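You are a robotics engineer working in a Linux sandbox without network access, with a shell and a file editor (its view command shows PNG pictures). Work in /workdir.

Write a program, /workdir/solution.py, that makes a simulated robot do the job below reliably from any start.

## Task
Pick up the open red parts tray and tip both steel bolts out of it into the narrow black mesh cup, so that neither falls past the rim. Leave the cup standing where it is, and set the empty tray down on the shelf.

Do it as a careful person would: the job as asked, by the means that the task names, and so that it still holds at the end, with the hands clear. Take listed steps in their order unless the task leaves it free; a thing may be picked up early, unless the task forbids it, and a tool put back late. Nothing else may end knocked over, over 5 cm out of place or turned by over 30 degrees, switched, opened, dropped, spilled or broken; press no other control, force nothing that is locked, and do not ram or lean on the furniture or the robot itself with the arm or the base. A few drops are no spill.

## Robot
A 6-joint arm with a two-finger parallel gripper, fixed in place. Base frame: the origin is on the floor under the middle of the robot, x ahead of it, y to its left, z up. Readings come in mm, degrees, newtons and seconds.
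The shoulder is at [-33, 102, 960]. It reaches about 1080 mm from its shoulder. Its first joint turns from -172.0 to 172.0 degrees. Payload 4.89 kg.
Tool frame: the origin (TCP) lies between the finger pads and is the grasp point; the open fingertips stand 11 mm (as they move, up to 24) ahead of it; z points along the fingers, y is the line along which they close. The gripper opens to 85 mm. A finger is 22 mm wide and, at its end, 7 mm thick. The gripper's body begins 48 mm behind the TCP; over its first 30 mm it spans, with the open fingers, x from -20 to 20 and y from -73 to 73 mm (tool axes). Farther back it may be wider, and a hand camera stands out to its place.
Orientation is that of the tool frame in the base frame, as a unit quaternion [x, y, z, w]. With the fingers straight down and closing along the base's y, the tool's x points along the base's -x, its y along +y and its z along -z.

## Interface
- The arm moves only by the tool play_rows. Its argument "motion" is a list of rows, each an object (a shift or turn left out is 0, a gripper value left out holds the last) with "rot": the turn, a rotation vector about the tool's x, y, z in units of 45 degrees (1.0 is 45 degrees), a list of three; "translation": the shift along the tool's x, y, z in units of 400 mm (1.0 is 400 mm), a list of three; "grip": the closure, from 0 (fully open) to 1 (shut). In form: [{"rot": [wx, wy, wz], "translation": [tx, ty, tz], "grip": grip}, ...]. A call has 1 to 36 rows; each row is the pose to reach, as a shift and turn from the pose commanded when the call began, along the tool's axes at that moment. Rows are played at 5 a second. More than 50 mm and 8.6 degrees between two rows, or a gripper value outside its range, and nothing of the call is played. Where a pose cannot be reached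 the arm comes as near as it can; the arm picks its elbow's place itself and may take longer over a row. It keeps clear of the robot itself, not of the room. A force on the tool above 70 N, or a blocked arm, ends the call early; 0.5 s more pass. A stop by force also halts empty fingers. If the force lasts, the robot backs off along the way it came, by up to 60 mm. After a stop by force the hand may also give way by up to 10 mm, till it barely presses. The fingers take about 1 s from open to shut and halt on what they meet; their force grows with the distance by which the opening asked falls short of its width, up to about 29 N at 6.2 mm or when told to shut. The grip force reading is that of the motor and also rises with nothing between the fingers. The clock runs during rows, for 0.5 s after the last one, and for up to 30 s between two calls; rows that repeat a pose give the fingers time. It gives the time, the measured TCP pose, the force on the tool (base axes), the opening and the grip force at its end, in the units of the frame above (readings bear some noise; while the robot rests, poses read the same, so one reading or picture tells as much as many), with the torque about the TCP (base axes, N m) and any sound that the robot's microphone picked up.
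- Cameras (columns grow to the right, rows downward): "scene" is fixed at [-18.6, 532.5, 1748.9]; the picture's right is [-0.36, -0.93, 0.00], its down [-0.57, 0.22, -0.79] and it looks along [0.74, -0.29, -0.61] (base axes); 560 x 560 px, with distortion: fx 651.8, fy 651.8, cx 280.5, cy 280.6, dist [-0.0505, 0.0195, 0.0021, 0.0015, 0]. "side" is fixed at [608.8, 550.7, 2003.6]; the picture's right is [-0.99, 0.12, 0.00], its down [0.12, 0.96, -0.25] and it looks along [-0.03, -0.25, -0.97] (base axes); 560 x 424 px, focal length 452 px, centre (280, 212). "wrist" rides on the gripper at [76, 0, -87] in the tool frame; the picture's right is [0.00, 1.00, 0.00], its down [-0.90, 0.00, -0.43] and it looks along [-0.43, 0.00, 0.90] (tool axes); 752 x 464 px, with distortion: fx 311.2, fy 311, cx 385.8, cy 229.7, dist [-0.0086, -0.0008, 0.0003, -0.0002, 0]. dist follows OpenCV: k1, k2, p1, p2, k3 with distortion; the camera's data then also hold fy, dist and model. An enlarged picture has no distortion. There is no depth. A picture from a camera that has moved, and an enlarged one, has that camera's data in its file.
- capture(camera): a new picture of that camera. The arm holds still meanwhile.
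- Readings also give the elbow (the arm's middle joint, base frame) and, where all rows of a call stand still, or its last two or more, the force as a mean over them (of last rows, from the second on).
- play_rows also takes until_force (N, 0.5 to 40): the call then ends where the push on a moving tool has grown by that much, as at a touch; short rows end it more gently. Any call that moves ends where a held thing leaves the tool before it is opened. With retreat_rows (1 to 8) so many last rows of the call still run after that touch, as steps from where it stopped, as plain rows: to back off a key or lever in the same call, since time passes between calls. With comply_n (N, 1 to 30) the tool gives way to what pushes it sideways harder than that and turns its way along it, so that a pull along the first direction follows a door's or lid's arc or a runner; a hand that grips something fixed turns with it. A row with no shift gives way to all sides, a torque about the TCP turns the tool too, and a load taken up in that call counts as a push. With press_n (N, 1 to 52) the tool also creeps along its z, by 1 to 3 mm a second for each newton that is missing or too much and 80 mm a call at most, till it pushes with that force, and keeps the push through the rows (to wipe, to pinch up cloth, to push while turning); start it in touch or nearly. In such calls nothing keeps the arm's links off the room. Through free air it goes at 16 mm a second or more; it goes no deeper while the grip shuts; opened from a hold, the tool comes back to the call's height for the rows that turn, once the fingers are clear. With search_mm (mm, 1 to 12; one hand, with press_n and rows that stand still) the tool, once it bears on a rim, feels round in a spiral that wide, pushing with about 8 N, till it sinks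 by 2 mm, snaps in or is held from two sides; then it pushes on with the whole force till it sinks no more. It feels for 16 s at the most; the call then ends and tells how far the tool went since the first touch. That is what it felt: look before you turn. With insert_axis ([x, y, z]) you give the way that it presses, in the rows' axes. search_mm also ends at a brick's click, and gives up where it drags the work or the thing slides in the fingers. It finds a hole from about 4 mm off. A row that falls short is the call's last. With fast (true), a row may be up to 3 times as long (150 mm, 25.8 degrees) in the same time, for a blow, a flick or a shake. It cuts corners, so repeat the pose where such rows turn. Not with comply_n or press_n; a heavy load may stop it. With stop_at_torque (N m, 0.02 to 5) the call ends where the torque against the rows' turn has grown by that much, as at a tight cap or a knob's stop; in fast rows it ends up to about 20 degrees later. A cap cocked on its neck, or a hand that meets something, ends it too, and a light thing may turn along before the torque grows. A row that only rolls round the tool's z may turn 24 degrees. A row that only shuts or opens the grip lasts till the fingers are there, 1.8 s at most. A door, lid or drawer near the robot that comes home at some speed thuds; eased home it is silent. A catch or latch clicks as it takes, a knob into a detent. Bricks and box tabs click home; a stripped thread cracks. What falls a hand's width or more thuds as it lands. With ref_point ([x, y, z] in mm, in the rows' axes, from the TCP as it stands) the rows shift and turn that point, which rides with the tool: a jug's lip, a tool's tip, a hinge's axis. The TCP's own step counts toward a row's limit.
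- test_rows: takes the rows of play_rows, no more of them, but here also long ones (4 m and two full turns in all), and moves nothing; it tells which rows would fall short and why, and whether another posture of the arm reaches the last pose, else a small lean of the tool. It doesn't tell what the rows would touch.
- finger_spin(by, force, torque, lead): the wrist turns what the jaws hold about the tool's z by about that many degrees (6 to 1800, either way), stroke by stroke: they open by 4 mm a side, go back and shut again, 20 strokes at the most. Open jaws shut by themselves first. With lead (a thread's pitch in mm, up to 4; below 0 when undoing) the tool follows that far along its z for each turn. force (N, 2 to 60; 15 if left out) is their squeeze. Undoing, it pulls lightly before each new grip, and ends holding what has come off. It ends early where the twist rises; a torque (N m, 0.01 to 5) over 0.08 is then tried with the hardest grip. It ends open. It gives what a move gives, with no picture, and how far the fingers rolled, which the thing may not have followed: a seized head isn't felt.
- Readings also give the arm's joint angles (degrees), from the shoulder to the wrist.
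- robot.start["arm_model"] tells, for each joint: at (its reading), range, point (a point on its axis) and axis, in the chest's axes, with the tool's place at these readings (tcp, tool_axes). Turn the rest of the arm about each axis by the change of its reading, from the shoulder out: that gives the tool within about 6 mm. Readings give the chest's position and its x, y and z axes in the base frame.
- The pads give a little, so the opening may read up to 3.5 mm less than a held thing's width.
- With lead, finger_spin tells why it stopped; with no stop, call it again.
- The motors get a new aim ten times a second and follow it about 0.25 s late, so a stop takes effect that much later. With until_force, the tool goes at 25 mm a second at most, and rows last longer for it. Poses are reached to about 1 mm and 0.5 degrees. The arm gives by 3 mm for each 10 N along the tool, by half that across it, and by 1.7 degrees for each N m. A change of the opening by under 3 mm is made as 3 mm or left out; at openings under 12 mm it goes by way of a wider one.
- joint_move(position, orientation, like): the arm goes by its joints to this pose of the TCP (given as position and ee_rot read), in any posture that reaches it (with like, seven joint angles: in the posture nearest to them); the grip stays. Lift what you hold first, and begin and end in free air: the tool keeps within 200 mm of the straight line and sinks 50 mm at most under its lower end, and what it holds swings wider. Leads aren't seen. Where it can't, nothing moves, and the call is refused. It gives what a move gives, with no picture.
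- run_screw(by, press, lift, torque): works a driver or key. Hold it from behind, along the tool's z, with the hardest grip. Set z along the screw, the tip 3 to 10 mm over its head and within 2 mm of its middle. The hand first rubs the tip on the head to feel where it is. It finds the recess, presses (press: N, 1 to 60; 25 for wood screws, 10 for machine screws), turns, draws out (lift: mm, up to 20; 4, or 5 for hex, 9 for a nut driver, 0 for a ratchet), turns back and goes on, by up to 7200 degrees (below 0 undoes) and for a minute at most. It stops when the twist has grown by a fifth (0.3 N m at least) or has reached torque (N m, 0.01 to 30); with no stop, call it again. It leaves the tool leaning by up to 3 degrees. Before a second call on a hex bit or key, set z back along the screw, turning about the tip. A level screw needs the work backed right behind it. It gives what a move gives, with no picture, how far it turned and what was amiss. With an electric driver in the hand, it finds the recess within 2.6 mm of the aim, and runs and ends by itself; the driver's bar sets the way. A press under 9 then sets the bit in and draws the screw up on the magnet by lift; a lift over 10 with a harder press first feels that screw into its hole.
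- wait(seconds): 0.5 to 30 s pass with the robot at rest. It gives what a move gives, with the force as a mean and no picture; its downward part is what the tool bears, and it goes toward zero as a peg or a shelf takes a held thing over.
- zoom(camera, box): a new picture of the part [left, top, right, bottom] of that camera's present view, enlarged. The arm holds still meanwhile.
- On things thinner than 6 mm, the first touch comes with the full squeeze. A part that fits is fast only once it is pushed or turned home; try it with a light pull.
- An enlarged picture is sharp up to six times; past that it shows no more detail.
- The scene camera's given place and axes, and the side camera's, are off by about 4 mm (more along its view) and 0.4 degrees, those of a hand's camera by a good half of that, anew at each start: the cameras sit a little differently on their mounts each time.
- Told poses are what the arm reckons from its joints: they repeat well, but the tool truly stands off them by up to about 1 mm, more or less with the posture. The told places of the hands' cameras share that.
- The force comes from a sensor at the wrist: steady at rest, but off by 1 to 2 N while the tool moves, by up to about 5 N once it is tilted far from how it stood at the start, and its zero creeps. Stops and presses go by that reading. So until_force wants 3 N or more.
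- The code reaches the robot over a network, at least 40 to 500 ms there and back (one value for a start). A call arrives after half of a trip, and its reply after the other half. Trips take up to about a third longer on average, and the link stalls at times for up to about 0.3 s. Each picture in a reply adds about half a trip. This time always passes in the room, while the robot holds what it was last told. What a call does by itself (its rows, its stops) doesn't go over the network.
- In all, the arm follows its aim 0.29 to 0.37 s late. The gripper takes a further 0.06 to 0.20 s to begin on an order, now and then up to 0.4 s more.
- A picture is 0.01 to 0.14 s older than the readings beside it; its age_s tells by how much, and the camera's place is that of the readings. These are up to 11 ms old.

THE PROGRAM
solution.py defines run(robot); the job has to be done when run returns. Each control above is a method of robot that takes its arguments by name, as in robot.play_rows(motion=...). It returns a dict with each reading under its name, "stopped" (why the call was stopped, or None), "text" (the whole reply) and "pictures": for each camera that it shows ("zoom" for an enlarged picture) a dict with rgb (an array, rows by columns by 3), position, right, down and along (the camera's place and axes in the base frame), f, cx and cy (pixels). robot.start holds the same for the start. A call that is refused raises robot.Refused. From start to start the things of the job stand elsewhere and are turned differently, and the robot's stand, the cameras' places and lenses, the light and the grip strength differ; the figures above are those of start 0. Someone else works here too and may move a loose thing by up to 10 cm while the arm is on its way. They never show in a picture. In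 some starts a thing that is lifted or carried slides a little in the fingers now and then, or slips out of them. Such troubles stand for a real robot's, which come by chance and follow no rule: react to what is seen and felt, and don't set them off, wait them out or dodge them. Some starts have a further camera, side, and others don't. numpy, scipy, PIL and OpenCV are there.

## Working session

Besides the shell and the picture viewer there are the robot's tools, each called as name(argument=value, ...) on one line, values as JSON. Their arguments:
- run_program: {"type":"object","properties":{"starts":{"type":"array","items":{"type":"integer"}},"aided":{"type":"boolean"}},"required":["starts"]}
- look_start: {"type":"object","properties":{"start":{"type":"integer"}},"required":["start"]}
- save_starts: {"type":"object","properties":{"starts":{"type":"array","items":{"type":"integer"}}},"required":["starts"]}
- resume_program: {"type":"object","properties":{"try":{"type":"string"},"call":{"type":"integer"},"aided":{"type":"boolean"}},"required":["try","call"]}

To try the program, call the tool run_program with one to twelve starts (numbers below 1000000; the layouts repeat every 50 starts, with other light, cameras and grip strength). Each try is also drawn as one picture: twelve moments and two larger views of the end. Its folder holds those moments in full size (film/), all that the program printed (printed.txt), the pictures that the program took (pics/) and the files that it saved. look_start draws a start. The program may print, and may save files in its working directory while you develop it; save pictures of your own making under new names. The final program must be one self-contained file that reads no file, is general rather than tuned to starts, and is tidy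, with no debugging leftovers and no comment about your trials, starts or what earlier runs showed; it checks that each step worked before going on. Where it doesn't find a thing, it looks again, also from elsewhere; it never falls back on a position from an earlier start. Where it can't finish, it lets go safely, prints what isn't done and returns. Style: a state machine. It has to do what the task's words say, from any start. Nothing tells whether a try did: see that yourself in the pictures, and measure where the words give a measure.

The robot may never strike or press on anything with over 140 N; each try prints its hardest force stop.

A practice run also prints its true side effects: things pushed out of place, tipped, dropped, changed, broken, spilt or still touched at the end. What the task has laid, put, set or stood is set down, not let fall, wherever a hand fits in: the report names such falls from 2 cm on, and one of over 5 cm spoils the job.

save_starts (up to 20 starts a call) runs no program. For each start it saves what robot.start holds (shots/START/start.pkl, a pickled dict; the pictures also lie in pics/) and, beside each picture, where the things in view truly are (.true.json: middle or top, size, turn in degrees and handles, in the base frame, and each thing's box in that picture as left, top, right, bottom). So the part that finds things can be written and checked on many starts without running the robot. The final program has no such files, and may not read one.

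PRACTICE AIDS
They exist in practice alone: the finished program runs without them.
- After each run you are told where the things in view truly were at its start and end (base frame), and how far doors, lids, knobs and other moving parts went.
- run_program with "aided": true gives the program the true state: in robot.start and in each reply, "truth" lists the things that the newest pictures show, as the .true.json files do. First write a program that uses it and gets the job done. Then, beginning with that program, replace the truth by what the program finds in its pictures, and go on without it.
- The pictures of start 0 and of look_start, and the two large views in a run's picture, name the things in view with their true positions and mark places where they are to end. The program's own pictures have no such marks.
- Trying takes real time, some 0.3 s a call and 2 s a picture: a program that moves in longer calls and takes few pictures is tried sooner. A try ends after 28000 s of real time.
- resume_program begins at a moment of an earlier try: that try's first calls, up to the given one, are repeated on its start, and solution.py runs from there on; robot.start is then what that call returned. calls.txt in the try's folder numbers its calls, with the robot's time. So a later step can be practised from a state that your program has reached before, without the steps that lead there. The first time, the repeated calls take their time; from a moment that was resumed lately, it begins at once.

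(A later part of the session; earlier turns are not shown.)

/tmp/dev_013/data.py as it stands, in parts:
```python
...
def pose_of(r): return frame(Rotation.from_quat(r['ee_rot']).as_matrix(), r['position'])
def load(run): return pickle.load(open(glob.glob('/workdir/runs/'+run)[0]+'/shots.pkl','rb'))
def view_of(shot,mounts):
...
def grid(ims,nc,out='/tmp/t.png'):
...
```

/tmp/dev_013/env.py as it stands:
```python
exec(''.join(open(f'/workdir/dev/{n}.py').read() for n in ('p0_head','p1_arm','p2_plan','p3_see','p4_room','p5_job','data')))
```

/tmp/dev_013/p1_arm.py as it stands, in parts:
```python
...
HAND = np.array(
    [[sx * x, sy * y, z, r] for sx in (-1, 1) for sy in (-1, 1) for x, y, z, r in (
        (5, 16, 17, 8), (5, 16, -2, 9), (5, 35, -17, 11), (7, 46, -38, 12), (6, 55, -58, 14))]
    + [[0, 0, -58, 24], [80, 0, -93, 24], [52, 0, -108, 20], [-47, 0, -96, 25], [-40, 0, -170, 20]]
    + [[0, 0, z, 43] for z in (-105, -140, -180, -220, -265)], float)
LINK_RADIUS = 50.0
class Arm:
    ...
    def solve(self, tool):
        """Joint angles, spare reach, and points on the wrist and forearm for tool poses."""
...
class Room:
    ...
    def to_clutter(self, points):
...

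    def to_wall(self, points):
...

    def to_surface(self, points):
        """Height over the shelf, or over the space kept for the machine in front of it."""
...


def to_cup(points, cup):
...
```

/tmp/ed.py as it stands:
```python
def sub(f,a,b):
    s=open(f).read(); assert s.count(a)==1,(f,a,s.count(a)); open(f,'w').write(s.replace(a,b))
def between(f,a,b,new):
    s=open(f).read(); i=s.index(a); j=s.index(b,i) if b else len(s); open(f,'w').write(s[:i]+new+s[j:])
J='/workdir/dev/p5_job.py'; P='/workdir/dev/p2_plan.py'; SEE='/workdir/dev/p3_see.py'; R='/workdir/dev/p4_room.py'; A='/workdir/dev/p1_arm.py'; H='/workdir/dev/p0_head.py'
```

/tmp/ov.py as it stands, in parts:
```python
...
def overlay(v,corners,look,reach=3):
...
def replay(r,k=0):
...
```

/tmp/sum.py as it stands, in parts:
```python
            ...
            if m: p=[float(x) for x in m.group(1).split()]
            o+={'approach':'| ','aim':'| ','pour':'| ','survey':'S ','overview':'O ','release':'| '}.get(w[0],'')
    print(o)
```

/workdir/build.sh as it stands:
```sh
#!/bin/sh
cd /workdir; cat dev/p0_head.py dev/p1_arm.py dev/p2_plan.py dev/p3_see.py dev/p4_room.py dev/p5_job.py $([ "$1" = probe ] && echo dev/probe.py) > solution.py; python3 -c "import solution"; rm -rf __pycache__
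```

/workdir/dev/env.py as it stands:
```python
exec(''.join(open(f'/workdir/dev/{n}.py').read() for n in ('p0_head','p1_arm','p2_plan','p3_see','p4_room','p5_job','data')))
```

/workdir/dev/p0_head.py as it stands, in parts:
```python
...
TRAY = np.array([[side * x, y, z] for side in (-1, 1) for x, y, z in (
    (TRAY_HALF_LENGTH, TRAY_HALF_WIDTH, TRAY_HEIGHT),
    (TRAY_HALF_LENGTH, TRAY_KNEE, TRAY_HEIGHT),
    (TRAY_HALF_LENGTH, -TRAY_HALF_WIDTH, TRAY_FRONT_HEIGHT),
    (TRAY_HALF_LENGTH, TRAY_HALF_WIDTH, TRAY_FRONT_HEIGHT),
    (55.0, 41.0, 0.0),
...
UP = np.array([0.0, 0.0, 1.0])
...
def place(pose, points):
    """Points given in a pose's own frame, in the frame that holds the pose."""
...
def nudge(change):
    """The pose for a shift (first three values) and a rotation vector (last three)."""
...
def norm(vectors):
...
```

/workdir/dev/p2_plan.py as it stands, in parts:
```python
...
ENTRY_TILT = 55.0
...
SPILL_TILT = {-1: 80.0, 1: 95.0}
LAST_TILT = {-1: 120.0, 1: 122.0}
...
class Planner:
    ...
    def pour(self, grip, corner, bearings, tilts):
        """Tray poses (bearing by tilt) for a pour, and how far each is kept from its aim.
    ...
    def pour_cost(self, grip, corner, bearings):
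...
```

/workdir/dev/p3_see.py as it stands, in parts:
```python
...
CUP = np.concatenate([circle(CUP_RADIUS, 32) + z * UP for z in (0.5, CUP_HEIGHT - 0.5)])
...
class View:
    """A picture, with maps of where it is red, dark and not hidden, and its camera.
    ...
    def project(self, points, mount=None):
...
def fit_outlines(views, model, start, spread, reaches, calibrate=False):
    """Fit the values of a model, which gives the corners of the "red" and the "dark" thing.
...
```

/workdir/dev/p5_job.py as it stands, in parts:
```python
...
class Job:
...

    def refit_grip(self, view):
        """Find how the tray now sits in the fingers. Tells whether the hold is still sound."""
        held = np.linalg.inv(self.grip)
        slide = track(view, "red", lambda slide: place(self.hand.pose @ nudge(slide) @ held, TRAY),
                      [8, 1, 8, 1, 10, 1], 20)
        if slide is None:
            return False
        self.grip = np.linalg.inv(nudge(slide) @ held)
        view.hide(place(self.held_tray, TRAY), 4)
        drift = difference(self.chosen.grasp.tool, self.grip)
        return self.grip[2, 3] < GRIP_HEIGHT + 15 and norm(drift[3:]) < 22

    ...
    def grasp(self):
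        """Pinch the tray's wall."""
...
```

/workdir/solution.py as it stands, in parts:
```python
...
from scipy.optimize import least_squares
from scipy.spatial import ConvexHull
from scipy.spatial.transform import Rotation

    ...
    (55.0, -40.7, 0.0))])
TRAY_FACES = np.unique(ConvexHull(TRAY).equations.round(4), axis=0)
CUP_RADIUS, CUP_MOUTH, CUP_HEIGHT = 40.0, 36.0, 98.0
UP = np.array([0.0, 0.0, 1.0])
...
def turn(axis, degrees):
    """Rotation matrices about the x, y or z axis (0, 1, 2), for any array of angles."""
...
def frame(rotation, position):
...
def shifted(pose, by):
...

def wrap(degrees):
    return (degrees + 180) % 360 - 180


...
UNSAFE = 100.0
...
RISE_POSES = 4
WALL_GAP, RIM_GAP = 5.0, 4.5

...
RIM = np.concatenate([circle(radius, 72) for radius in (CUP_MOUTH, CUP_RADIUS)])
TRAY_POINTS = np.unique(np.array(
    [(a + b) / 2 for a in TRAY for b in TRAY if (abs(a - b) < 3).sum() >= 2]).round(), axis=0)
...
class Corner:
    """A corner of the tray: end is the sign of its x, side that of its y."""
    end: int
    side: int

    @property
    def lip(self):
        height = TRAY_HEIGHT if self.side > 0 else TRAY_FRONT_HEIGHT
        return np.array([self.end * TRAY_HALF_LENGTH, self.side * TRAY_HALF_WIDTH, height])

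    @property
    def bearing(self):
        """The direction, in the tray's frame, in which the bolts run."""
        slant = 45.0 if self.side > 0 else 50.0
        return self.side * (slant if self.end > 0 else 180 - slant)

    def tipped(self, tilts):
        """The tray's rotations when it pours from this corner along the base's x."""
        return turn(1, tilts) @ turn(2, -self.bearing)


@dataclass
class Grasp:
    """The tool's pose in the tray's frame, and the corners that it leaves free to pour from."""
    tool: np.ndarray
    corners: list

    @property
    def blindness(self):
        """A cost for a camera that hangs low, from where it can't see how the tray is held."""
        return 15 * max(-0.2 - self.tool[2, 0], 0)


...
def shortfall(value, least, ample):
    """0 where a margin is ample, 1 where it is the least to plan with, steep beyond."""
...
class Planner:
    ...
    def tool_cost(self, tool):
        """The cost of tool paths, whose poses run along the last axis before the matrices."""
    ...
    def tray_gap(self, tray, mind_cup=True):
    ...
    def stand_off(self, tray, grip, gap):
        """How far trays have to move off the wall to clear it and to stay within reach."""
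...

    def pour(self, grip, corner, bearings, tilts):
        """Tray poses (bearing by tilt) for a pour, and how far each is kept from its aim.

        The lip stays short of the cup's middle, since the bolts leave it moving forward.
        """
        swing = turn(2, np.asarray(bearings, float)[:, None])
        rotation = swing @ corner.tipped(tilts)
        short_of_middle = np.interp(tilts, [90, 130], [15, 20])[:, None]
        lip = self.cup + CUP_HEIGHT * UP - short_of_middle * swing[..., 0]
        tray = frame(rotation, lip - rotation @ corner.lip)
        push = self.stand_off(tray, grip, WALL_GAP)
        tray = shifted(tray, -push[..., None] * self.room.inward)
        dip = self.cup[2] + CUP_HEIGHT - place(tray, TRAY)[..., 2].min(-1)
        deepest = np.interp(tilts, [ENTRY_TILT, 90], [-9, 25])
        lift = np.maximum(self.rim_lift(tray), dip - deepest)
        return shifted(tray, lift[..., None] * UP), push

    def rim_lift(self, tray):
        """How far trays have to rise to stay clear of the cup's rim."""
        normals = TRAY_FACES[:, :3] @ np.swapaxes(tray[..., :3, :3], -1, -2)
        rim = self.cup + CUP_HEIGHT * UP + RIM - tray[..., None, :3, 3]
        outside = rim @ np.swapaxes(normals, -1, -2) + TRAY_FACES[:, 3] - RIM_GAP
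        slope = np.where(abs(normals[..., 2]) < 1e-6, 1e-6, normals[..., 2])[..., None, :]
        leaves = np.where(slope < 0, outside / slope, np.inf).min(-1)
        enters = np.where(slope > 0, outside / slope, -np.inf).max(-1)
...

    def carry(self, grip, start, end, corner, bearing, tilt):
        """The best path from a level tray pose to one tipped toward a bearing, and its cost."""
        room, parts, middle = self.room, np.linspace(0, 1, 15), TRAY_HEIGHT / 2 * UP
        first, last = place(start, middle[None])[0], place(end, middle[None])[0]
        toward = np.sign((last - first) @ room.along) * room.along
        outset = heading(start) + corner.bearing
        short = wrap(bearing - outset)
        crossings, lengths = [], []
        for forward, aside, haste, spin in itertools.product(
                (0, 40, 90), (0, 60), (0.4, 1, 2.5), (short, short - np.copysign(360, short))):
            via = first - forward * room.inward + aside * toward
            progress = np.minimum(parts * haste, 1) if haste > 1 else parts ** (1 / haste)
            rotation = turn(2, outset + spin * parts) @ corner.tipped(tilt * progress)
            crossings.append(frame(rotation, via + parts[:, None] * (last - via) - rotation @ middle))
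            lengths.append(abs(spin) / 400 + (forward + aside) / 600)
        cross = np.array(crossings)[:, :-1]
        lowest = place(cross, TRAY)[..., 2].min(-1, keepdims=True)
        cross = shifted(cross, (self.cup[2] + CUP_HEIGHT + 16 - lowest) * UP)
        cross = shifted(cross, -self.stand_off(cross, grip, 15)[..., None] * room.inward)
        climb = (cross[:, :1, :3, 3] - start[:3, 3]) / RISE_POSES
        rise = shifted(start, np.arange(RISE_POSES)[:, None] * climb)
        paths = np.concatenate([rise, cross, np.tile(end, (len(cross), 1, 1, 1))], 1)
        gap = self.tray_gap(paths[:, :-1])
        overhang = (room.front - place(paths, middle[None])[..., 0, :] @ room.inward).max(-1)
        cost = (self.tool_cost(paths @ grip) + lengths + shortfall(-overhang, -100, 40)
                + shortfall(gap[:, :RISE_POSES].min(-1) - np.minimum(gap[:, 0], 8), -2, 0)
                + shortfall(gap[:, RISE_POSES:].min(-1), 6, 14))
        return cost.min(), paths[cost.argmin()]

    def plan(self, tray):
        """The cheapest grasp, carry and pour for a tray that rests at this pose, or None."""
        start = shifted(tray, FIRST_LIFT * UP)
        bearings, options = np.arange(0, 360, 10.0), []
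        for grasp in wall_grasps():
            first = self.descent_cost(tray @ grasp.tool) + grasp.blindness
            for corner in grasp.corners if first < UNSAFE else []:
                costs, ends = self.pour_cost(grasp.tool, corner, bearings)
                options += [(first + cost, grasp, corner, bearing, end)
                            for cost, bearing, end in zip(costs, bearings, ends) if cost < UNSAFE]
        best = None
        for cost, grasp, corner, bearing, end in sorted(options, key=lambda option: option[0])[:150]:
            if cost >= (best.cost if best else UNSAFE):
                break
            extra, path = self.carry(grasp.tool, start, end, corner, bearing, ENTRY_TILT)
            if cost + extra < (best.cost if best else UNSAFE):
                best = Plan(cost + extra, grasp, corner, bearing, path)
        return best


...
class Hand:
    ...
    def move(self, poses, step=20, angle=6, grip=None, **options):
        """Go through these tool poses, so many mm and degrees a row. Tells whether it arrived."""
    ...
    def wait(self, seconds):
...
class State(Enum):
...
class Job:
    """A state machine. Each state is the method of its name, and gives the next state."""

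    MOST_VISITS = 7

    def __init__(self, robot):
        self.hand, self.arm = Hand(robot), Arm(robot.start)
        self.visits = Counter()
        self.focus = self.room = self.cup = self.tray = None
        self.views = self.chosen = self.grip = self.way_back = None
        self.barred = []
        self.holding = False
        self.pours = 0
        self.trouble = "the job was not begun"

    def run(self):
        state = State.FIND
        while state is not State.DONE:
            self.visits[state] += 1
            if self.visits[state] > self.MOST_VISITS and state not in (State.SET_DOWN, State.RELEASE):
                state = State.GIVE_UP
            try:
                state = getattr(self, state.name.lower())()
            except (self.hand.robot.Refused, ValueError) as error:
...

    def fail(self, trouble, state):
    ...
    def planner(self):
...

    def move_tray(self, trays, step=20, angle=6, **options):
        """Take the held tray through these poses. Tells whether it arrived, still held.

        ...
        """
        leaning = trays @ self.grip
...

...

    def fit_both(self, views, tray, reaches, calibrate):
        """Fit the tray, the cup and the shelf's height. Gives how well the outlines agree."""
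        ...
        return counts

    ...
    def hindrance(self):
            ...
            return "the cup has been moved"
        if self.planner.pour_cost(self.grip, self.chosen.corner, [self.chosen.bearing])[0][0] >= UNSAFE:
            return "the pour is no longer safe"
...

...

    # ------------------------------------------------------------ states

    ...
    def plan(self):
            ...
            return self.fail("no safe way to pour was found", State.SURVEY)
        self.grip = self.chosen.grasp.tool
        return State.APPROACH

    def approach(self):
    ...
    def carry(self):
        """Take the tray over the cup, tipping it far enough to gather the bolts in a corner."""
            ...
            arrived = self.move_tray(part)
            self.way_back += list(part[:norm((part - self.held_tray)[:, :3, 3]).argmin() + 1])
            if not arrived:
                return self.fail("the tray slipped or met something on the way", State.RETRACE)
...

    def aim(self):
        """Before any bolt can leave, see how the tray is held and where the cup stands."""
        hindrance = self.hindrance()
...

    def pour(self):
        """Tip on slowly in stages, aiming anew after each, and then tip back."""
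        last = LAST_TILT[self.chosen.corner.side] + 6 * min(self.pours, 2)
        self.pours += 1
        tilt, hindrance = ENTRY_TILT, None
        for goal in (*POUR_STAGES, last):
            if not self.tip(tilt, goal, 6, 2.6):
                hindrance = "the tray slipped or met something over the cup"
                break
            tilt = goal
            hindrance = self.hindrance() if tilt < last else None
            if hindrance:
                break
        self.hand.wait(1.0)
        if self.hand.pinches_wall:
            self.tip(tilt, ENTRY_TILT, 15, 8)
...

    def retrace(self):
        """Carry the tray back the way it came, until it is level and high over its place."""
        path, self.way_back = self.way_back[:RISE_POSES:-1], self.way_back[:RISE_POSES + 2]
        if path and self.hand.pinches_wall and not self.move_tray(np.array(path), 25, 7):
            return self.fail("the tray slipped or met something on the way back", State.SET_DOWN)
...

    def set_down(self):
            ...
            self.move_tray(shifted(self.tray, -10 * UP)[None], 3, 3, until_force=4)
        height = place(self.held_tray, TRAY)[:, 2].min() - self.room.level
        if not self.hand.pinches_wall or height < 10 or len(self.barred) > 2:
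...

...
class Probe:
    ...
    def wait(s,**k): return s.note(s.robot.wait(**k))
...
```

View /tmp/t.png

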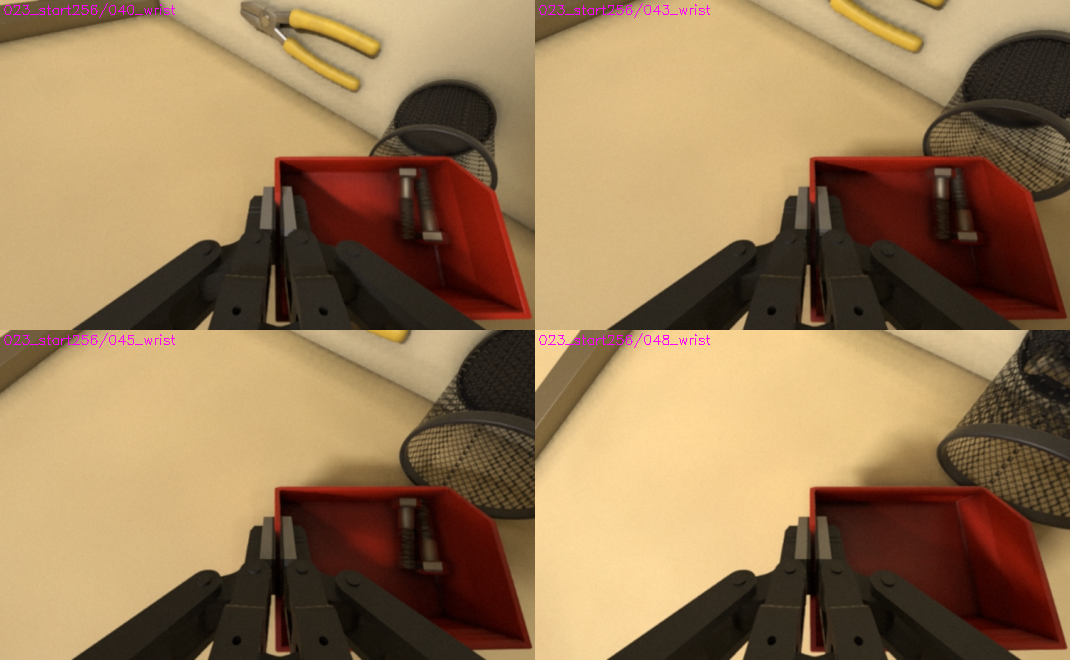

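```bash
cd /workdir && cat > /tmp/parts.py <<'EOF'
def parts(P,tool):
    room=P.room; joints, reach, links = P.arm.solve(tool)
    balls = np.concatenate([place(tool, HAND[:, :3]), links], -2); radii = np.r_[HAND[:, 3], np.full(links.shape[-2], LINK_RADIUS)]
    s=''
    for nme,g in (('wall',room.to_wall(balls)),('surf',room.to_surface(balls)),('clut',room.to_clutter(balls)),('cup',to_cup(balls,P.cup))):
        g=g-radii; k=np.unravel_index(g.argmin(),g.shape); s+=f'{nme} {g.min():.0f}@{k[0]},b{k[1]} '
    own = norm(balls[..., :len(HAND) - 2, None, :] - links[..., None, 3:, :]); own=(own - HAND[:-2, 3:] - LINK_RADIUS).min()
    return s+f'own {own:.0f} reach {reach.min():.0f}@{reach.argmin()} q4 {joints[:,3].min():.0f}..{joints[:,3].max():.0f} q5 {joints[:,4].min():.0f}..{joints[:,4].max():.0f} q6 {joints[0,5]:.0f}..{joints[-1,5]:.0f}'
EOF
cat > /tmp/r2.py <<'EOF'
exec(open('/tmp/ov.py').read()); exec(open('/tmp/parts.py').read())
import re
for r,k in (('023_start256',5),('023_start400',2),('023_start362',2),('023_start264',2)):
    S,job=replay(r); c=job.chosen
    L=[l for l in open(f'/workdir/runs/{r}/log.txt') if 'refit_grip' in l]; d=np.array([float(x) for x in L[k][L[k].rindex('[')+1:].strip()[:-1].split()])
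    if r.endswith('256'): job.cup=np.array([973.6,298.6,916.6])
    P=job.planner; tilts = np.r_[ENTRY_TILT,68, np.linspace(SPILL_TILT[c.corner.side], LAST_TILT[c.corner.side], 5)]
    print(r,d,c.corner,c.bearing)
    for g in (c.grasp.tool,c.grasp.tool@nudge(d)):
        tr,push=P.pour(g,c.corner,[c.bearing],tilts); print('  ',P.pour_cost(g,c.corner,[c.bearing])[0],parts(P,tr[0]@g),push[0].round())
print(len(HAND))
EOF
python3 /tmp/r2.py; cut -c1-150 runs/023_start262/log.txt | sed -n 12,26p; ls runs/023_start262/pics | grep png | sed -n 12,24p | tr '\n' ' '
```

```text
023_start256 [ 3.3  0.5 -3.3 -0.3 -7.4  0.2] Corner(end=-1, side=-1) 220.0
   [0.8] wall 38@2,b0 surf 32@6,b31 clut 145@6,b15 cup 51@6,b18 own 64 reach 13@0 q4 102..198 q5 84..109 q6 -61..-36 [137.  66.  20.   4.   0.   0.   0.]
   [102.9] wall 41@2,b0 surf -1@6,b31 clut 145@6,b15 cup 49@6,b18 own 80 reach 12@0 q4 106..207 q5 78..102 q6 -62..-35 [112.  45.  20.   4.   0.   0.   0.]
023_start400 [  9.2   0.   -6.8  -0.9 -16.9  -0.5] Corner(end=-1, side=-1) 220.0
   [4.9] wall 22@0,b23 surf 29@6,b31 clut 138@1,b30 cup 52@6,b17 own 54 reach 12@0 q4 98..205 q5 93..113 q6 -51..-34 [95. 57. 32. 16. 12. 11. 10.]
   [717.7] wall 46@2,b0 surf -40@6,b31 clut 156@3,b9 cup 50@6,b17 own 91 reach 53@0 q4 119..224 q5 78..97 q6 -58..-34 [81. 57. 32. 16. 12. 11. 10.]
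023_start362 [ 6.   1.2 -7.1  0.6 -8.1 -0.2] Corner(end=1, side=-1) 230.0
   [4.] wall 38@2,b5 surf 41@6,b31 clut 67@2,b15 cup 52@6,b12 own 120 reach 11@0 q4 61..177 q5 21..59 q6 -14..5 [186. 105.  30.  14.  10.   9.   8.]
   [150.9] wall 45@2,b5 surf -3@6,b31 clut 68@2,b15 cup 53@6,b12 own 121 reach 11@0 q4 72..200 q5 24..58 q6 -8..23 [136.  56.  30.  14.  10.   9.   8.]
023_start264 [ 3.  -0.  -2.  -0.4 -8.8 -0.2] Corner(end=-1, side=-1) 260.0
   [0.1] wall 77@0,b3 surf 35@6,b31 clut 158@6,b21 cup 51@6,b18 own 97 reach 77@0 q4 122..193 q5 30..90 q6 -95..-54 [0. 0. 0. 0. 0. 0. 0.]
   [141.8] wall 81@0,b2 surf -3@6,b31 clut 140@6,b21 cup 48@6,b18 own 106 reach 78@0 q4 120..205 q5 22..79 q6 -98..-43 [0. 0. 0. 0. 0. 0. 0.]
30
   refit_cup wrist True [[131, 131]] [881.  476.6 917.7]
lift t=50.7 w=3.1 ff=39.4 cup [881.  476.6 917.7] tray [738.9 445.9 917.7] 150.4
carry t=60.8 w=3.1 ff=39.4 cup [881.  476.6 917.7] tray [738.9 445.9 917.7] 150.4
   refit_grip wrist True [[90, 90]] [-0.7  0.   0.5  0.5  0.1 -0.3]
   refit_cup wrist False [[0, 0]] [881.  476.6 917.7]
   refit_cup scene True [[91, 123]] [881.  476.6 917.7]
aim t=60.8 w=3.1 ff=39.4 cup [881.  476.6 917.7] tray [738.9 445.9 917.7] 150.4
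   refit_grip wrist True [[89, 90]] [-0.3  0.3  0.7  0.5  0.1 -0.3]
   refit_cup wrist True [[19, 25]] [881.  476.6 917.7]
   refit_grip wrist True [[88, 90]] [ 0.2  0.2  0.9  0.4 -0.4 -0.6]
   refit_cup wrist False [[40, 81]] [881.  476.6 917.7]
   refit_cup scene False [[50, 123]] [881.  476.6 917.7]
   refit_cup side False [[13, 102]] [881.  476.6 917.7]
   cup_in_place wrist False ('side', 0.4)
pour t=75.8 w=3.1 ff=39.2 cup [881.  476.6 917.7] tray [738.9 445.9 917.7] 150.4
022_wrist.png 024_wrist.png 027_wrist.png 030_wrist.png 035_wrist.png 036_scene.png 038_wrist.png 041_wrist.png 042_scene.png 043_side.png 049_wrist.png 057_wrist.png 058_zoom.png 
```

```bash
cd /workdir && cat > /tmp/r3.py <<'EOF'
exec(open('/tmp/ov.py').read())
S,job=replay('023_start262')
for view in job.hand.first_views:
    things = {"red": place(job.tray, TRAY), "dark": CUP + job.cup}
    fit_outlines([view], lambda _: things, np.zeros(0), np.zeros(0), (24, 12, 6), True)
P=[s for s in S if s[0]=='pour'][:4]; ims=[]
for s in P[:3]:
    v=view_of(s,job.hand.mounts); im=overlay(v,CUP+job.cup,'dark')
    if s[1]=='scene':
        c=v.project(job.cup[None]+60*UP)[0].astype(int); im=cv2.resize(im[c[1]-58:c[1]+58,c[0]-94:c[0]+94],(752,464))
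    ims.append(im); print(s[2]['force'])
grid([cv2.resize(i,(600,370)) for i in ims],2)
EOF
python3 /tmp/r3.py
```

```text
[1.5, 0.3, -2.2]
[1.9, -0.3, -2.3]
[1.9, -0.3, -2.3]
```

View /tmp/t.png

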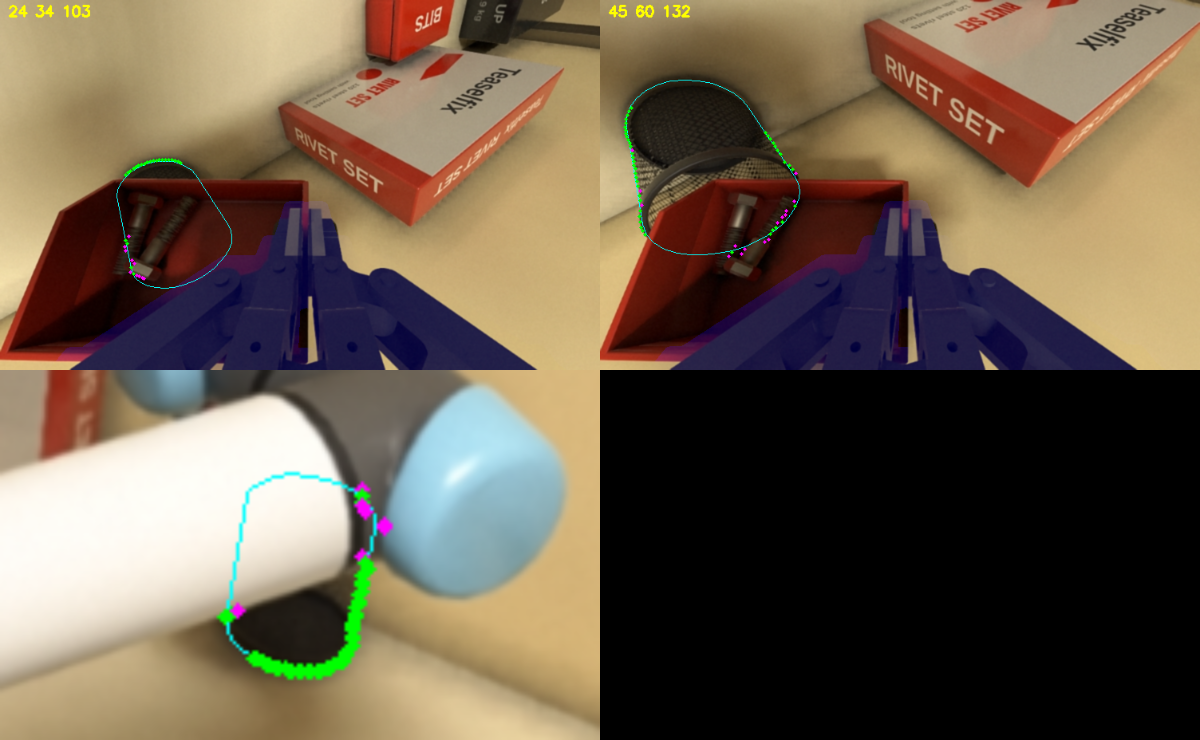

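```bash
cd /workdir && cat > /tmp/t3.py <<'EOF'
exec(open('/tmp/ov.py').read())
import re
rng=np.random.default_rng(0); res={}
runs=sorted(glob.glob('/workdir/runs/023*')+glob.glob('/workdir/runs/018*'))[int(sys.argv[1])::2]
_init=View.__init__
for r in runs:
    r=r.split('/')[-1]; S,job=replay(r); cup=job.cup.copy()
    for view in job.hand.first_views:
        things = {"red": place(job.tray, TRAY), "dark": CUP + job.cup}
        fit_outlines([view], lambda _: things, np.zeros(0), np.zeros(0), (24, 12, 6), True)
    sel=[s for s in S if s[0] in('lift','aim','pour')]
    n=0
    for s in sel:
        if s[1]=='wrist': n+=1
        if n>4: break
        for top in (1.0,1.6):
            v=view_of(s,job.hand.mounts); red=v.rgb[...,0]; v.dark=np.clip(np.log(np.percentile(red, 85) / red) / 1.3, 0, top) * (1 - v.red)
            if s[1]=='wrist':
                job.hand.pose=pose_of(s[2]); job.refit_grip(v)
            rng=np.random.default_rng(n)
            for k in range(4):
                a=rng.uniform(0,6.3); off=np.array([np.cos(a),np.sin(a),0])*(0,12,rng.uniform(25,50),rng.uniform(50,100))[k]
                fits=[]
                for reaches,bonus in (((5,3,2),1.1),((18,9,5,3,2),1.0)):
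                    ch,cnt=fit_outlines([v],lambda x:{'dark':CUP+cup+off+x},np.zeros(3),np.array([6,6,.3]),reaches); fits.append((bonus,*cnt['dark'][0],norm(off+ch)))
                res.setdefault((s[1]=='wrist',top,k),[]).append(fits)
pickle.dump(res,open(f'/tmp/t3_{sys.argv[1]}.pkl','wb'))
EOF
(python3 /tmp/t3.py 0 & python3 /tmp/t3.py 1; wait); cat > /tmp/t3b.py <<'EOF'
import pickle
a,b=(pickle.load(open(f'/tmp/t3_{k}.pkl','rb')) for k in (0,1))
for key in sorted(a):
    R=a[key]+b[key]; s=f'{key} n={len(R)} '
    for part in (0.5,0.4,0.33):
        good=bad=no=blind=0
        for fits in R:
            ok=[(f[0]*f[1],f[3]) for f in fits if f[2]>=20 and f[1]>=part*f[2]]
            if not ok: no+=fits[0][2]>=40; blind+=fits[0][2]<40
            elif max(ok)[1]<7: good+=1
            else: bad+=1
        s+=f'| {part}: good {good} BAD {bad} no {no} blind {blind} '
    print(s)
EOF
python3 /tmp/t3b.py
```

```text
(False, 1.0, 0) n=33 | 0.5: good 29 BAD 0 no 4 blind 0 | 0.4: good 30 BAD 0 no 3 blind 0 | 0.33: good 30 BAD 0 no 3 blind 0 
(False, 1.0, 1) n=33 | 0.5: good 29 BAD 0 no 4 blind 0 | 0.4: good 30 BAD 0 no 3 blind 0 | 0.33: good 30 BAD 0 no 3 blind 0 
(False, 1.0, 2) n=33 | 0.5: good 11 BAD 1 no 21 blind 0 | 0.4: good 11 BAD 4 no 18 blind 0 | 0.33: good 11 BAD 8 no 14 blind 0 
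(False, 1.0, 3) n=33 | 0.5: good 0 BAD 0 no 33 blind 0 | 0.4: good 0 BAD 0 no 33 blind 0 | 0.33: good 0 BAD 0 no 33 blind 0 
(False, 1.6, 0) n=33 | 0.5: good 29 BAD 0 no 4 blind 0 | 0.4: good 30 BAD 0 no 3 blind 0 | 0.33: good 30 BAD 0 no 3 blind 0 
(False, 1.6, 1) n=33 | 0.5: good 29 BAD 0 no 4 blind 0 | 0.4: good 30 BAD 0 no 3 blind 0 | 0.33: good 30 BAD 0 no 3 blind 0 
(False, 1.6, 2) n=33 | 0.5: good 11 BAD 2 no 20 blind 0 | 0.4: good 11 BAD 6 no 16 blind 0 | 0.33: good 11 BAD 10 no 12 blind 0 
(False, 1.6, 3) n=33 | 0.5: good 0 BAD 0 no 33 blind 0 | 0.4: good 0 BAD 0 no 33 blind 0 | 0.33: good 0 BAD 1 no 32 blind 0 
(True, 1.0, 0) n=96 | 0.5: good 66 BAD 0 no 1 blind 29 | 0.4: good 67 BAD 0 no 0 blind 29 | 0.33: good 67 BAD 0 no 0 blind 29 
(True, 1.0, 1) n=96 | 0.5: good 65 BAD 1 no 1 blind 29 | 0.4: good 66 BAD 1 no 0 blind 29 | 0.33: good 66 BAD 1 no 0 blind 29 
(True, 1.0, 2) n=96 | 0.5: good 1 BAD 2 no 58 blind 35 | 0.4: good 1 BAD 7 no 54 blind 34 | 0.33: good 1 BAD 15 no 46 blind 34 
(True, 1.0, 3) n=96 | 0.5: good 0 BAD 2 no 42 blind 52 | 0.4: good 0 BAD 3 no 42 blind 51 | 0.33: good 0 BAD 7 no 38 blind 51 
(True, 1.6, 0) n=96 | 0.5: good 67 BAD 0 no 0 blind 29 | 0.4: good 67 BAD 0 no 0 blind 29 | 0.33: good 67 BAD 0 no 0 blind 29 
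(True, 1.6, 1) n=96 | 0.5: good 66 BAD 1 no 0 blind 29 | 0.4: good 66 BAD 1 no 0 blind 29 | 0.33: good 66 BAD 1 no 0 blind 29 
(True, 1.6, 2) n=96 | 0.5: good 0 BAD 8 no 52 blind 36 | 0.4: good 0 BAD 15 no 47 blind 34 | 0.33: good 0 BAD 20 no 42 blind 34 
(True, 1.6, 3) n=96 | 0.5: good 0 BAD 3 no 43 blind 50 | 0.4: good 0 BAD 8 no 39 blind 49 | 0.33: good 0 BAD 13 no 34 blind 49 
```

```bash
cd /workdir && cp -r dev /tmp/dev_before_nodip && cat > /tmp/e5.py <<'EOF'
exec(open('/tmp/ed.py').read())
sub(H,'from scipy.spatial import ConvexHull\n','')
sub(H,'TRAY_FACES = np.unique(ConvexHull(TRAY).equations.round(4), axis=0)\n','')
sub(H,'CUP_RADIUS, CUP_MOUTH, CUP_HEIGHT = 40.0, 36.0, 98.0','CUP_RADIUS, CUP_HEIGHT = 40.0, 98.0')
sub(H,'def wrap(degrees):','''def lowest(trays):
    """The height of the lowest corner of trays at these poses."""
    return place(trays, TRAY)[..., 2].min(-1)


def wrap(degrees):''')
between(P,'WALL_GAP, RIM_GAP','TRAY_POINTS =','''WALL_GAP, RIM_GAP = 5.0, 5.0

# The tilts at which the pour halts. The bolts can leave a front (-1) or a back (1) corner
# from its spill tilt on, and most have left by the main tilt.
POUR_TILTS = (55.0, 68.0, 80.0, 92.0, 105.0, 113.0, 121.0, 129.0)
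ENTRY_TILT, MAIN_TILT = POUR_TILTS[0], POUR_TILTS[4]
SPILL_TILT = {-1: 80.0, 1: 92.0}

''')
between(P,'    def pour(self, grip, corner, bearings, tilts):','    def carry(self','''    def pour(self, grip, corner, bearings, tilts):
        """Tray poses (bearing by tilt) for a pour, and how far each is kept from its aim.

        The lip stays short of the cup's middle, since the bolts leave it moving forward,
        and the whole tray stays above the rim, so that it cannot drag the cup.
        """
        swing = turn(2, np.asarray(bearings, float)[:, None])
        rotation = swing @ corner.tipped(tilts)
        short_of_middle = np.interp(tilts, [90, 130], [15, 20])[:, None]
        tray = frame(rotation, self.cup - short_of_middle * swing[..., 0] - rotation @ corner.lip)
        height = self.cup[2] + CUP_HEIGHT + np.interp(tilts, [ENTRY_TILT, 80], [14, RIM_GAP])
        tray = shifted(tray, (height - lowest(tray))[..., None] * UP)
        push = self.stand_off(tray, grip, WALL_GAP)
        return shifted(tray, -push[..., None] * self.room.inward), push

    def pour_cost(self, grip, corner, bearings, tilts):
        """The cost of a pour toward each bearing, and the tray's pose as that begins."""
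        trays, push = self.pour(grip, corner, bearings, tilts)
        leeway = np.interp(np.array(tilts) - SPILL_TILT[corner.side], [-10, 0, 10], [300, 16, 0])
        cost = (self.tool_cost(trays @ grip) + 7 * shortfall((leeway - push).min(-1), -21, 0)
                + shortfall(self.tray_gap(trays, mind_cup=False).min(-1), 2, 4))
        return cost, trays[:, 0]

''')
sub(P,'''        lowest = place(cross, TRAY)[..., 2].min(-1, keepdims=True)
        cross = shifted(cross, (self.cup[2] + CUP_HEIGHT + 16 - lowest) * UP)
''','''        cross = shifted(cross, (self.cup[2] + CUP_HEIGHT + 16 - lowest(cross))[..., None] * UP)
''')
sub(P,'self.pour_cost(grasp.tool, corner, bearings)','self.pour_cost(grasp.tool, corner, bearings, POUR_TILTS[:-1])')

sub(J,'    MOST_VISITS = 7\n','    MOST_VISITS = {State.FIND: 7, State.SURVEY: 7, State.PLAN: 7}\n')
sub(J,'if self.visits[state] > self.MOST_VISITS and state not in (State.SET_DOWN, State.RELEASE):','if self.visits[state] > self.MOST_VISITS.get(state, np.inf):')
sub(J,'self.views = self.chosen = self.grip = self.way_back = None','self.views = self.chosen = self.grip = self.tilts = self.way_back = None')
sub(J,'        self.holding = False\n        self.pours = 0\n','        self.holding = False\n')
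between(J,'    def move_tray(self','    def fit_both(','''    @property
    def held_tray(self):
        return self.hand.pose @ np.linalg.inv(self.grip)

    @property
    def has_tipped(self):
        return self.visits[State.POUR] > 0

    def move_tray(self, trays, step=20, angle=6, **options):
        """Take the held tray through these poses. Tells whether it arrived, still held.

        The hand leans to make up for a slide only where the arm has the room for it.
        """
        leaning = trays @ self.grip
        as_planned = frame((trays @ self.chosen.grasp.tool)[:, :3, :3], leaning[:, :3, 3])
        sag = lowest(trays) - lowest(as_planned @ np.linalg.inv(self.grip))
        as_planned = shifted(as_planned, sag[:, None] * UP)
        cost, planned_cost = self.planner.tool_cost(np.array([leaning, as_planned]))
        tools = leaning if cost < planned_cost + 10 else as_planned
        return self.hand.move(tools, step, angle, **options) and self.hand.pinches_wall

    def remember(self, trays, rise=0):
        """Add to the way back as much of a path as the tray has come, raised by so much."""
        reached = norm((trays - self.held_tray)[:, :3, 3]).argmin()
        self.way_back += list(shifted(trays, rise * UP)[:reached + 1])

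''')
between(J,'        if self.planner.pour_cost(self.grip','    # ------------------------------------------------------------ states','''        tilts = [tilt for tilt in self.tilts if tilt <= max(MAIN_TILT, self.tilts[1])]
        cost, _ = self.planner.pour_cost(self.grip, self.chosen.corner, [self.chosen.bearing], tilts)
        return "there is no room to tip further" if cost[0] >= UNSAFE else None

''')
sub(J,'''        self.grip = self.chosen.grasp.tool
        return State.APPROACH''','''        self.grip = self.chosen.grasp.tool
        self.tilts = POUR_TILTS if self.has_tipped else POUR_TILTS[:-1]
        return State.APPROACH''')
sub(J,'            self.way_back += list(part[:norm((part - self.held_tray)[:, :3, 3]).argmin() + 1])\n','            self.remember(part)\n')
sub(J,'"""Before any bolt can leave, see','"""Before each stage of the pour, see')
between(J,'    def pour(self):','    def retrace(self):','''    def pour(self):
        """Tip the tray on slowly by one stage."""
        tilts = np.linspace(*self.tilts[:2], 6)
        trays = self.planner.pour(self.grip, self.chosen.corner, [self.chosen.bearing], tilts)[0][0]
        arrived = self.hand.move(trays @ self.grip, 6, 2.6) and self.hand.pinches_wall
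        self.remember(trays, np.interp(tilts, [ENTRY_TILT, 80], [2, 15])[:, None])
        if not arrived:
            return self.fail("the tray slipped or met something over the cup", State.RETRACE)
        self.tilts = self.tilts[1:]
        if len(self.tilts) > 1:
            return State.AIM
        self.hand.wait(1.0)
        return State.RETRACE

''')
sub(J,'place(self.held_tray, TRAY)[:, 2].min() - self.room.level','lowest(self.held_tray) - self.room.level')
s=open(J).read().replace('self.pours','self.has_tipped'); open(J,'w').write(s)
sub(J,'np.array(path), 25, 7)','np.array(path), 20, 7)')
EOF
python3 /tmp/e5.py && ./build.sh probe && grep -n "RIM\b\|CUP_MOUTH\|LAST_TILT\|POUR_STAGES\|has_tipped\|rim_lift" solution.py; (python3 dev/planrand.py 2 150 > /tmp/pr2.txt & python3 dev/planrand.py 3 150 > /tmp/pr3.txt; wait; cat /tmp/pr2.txt /tmp/pr3.txt)
```

```text
935:    def has_tipped(self):
1096:        return State.INSPECT if self.has_tipped else State.PLAN
1104:        self.tilts = POUR_TILTS if self.has_tipped else POUR_TILTS[:-1]
1119:        if not self.has_tipped:
1201:        return State.INSPECT if set_down and self.has_tipped else State.SURVEY
1224:        left = "the result is not confirmed" if self.has_tipped else "the bolts have not been poured"
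[-50, 100] (180, 161, -13, 388, 86) cost 7.14 grip [56.  8.] lean 40 cam dn corner (-1, 1) bearing -95  0.1
[0, 0] (195, 134, -24, 335, 94) cost 9.38 grip [-56.   8.] lean 40 cam dn corner (1, 1) bearing -45  0.1
[50, 0] (190, 69, -25, 310, 218) cost 6.26 grip [ 0. 41.] lean 50 cam up corner (-1, -1) bearing -15  0.5
[50, 0] (161, 137, 61, 309, 220) cost 14.86 grip [ 0. 41.] lean 50 cam dn corner (1, -1) bearing 5  0.5
[0.2 0.6 1.2 1.9] 0.0 {('E', 1, ''): 44, ('E', 1, 'dn'): 2, ('E', -1, ''): 68, ('B', -1, ''): 35, ('B', -1, 'dn'): 1}
[50, 100] (208, 169, -29, 334, 95) NONE 0.0
[0, 100] (241, 177, -22, 473, 55) cost 7.23 grip [56.  8.] lean 40 cam dn corner (-1, 1) bearing -105  0.1
[0, 0] (199, 157, 141, 299, 55) NONE 0.0
[-50, 50] (274, 136, -18, 396, 80) cost 9.09 grip [-56.   7.] lean 50 cam dn corner (1, 1) bearing 35  0.3
[0.3 0.7 1.2 2. ] 0.013333333333333334 {('E', -1, ''): 53, ('B', -1, ''): 36, ('E', 1, ''): 57, ('E', 1, 'dn'): 2}
```

```bash
cd /workdir && sed -i "s/'aim':'| ','pour':'| ',/'carry':'| ','retrace':'| ',/" /tmp/sum.py && cat > /tmp/judge.py <<'EOF'
import glob,sys,os
for d in sorted(glob.glob(f'/workdir/runs/{sys.argv[1]}*'))[:1]: print(os.listdir(d))
EOF
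python3 /tmp/judge.py 023
```

```text
['log.txt', 'film', 'calls.txt', 'solution.py', 'printed.txt', 'shots.pkl', 'pics', 'film.png']
```

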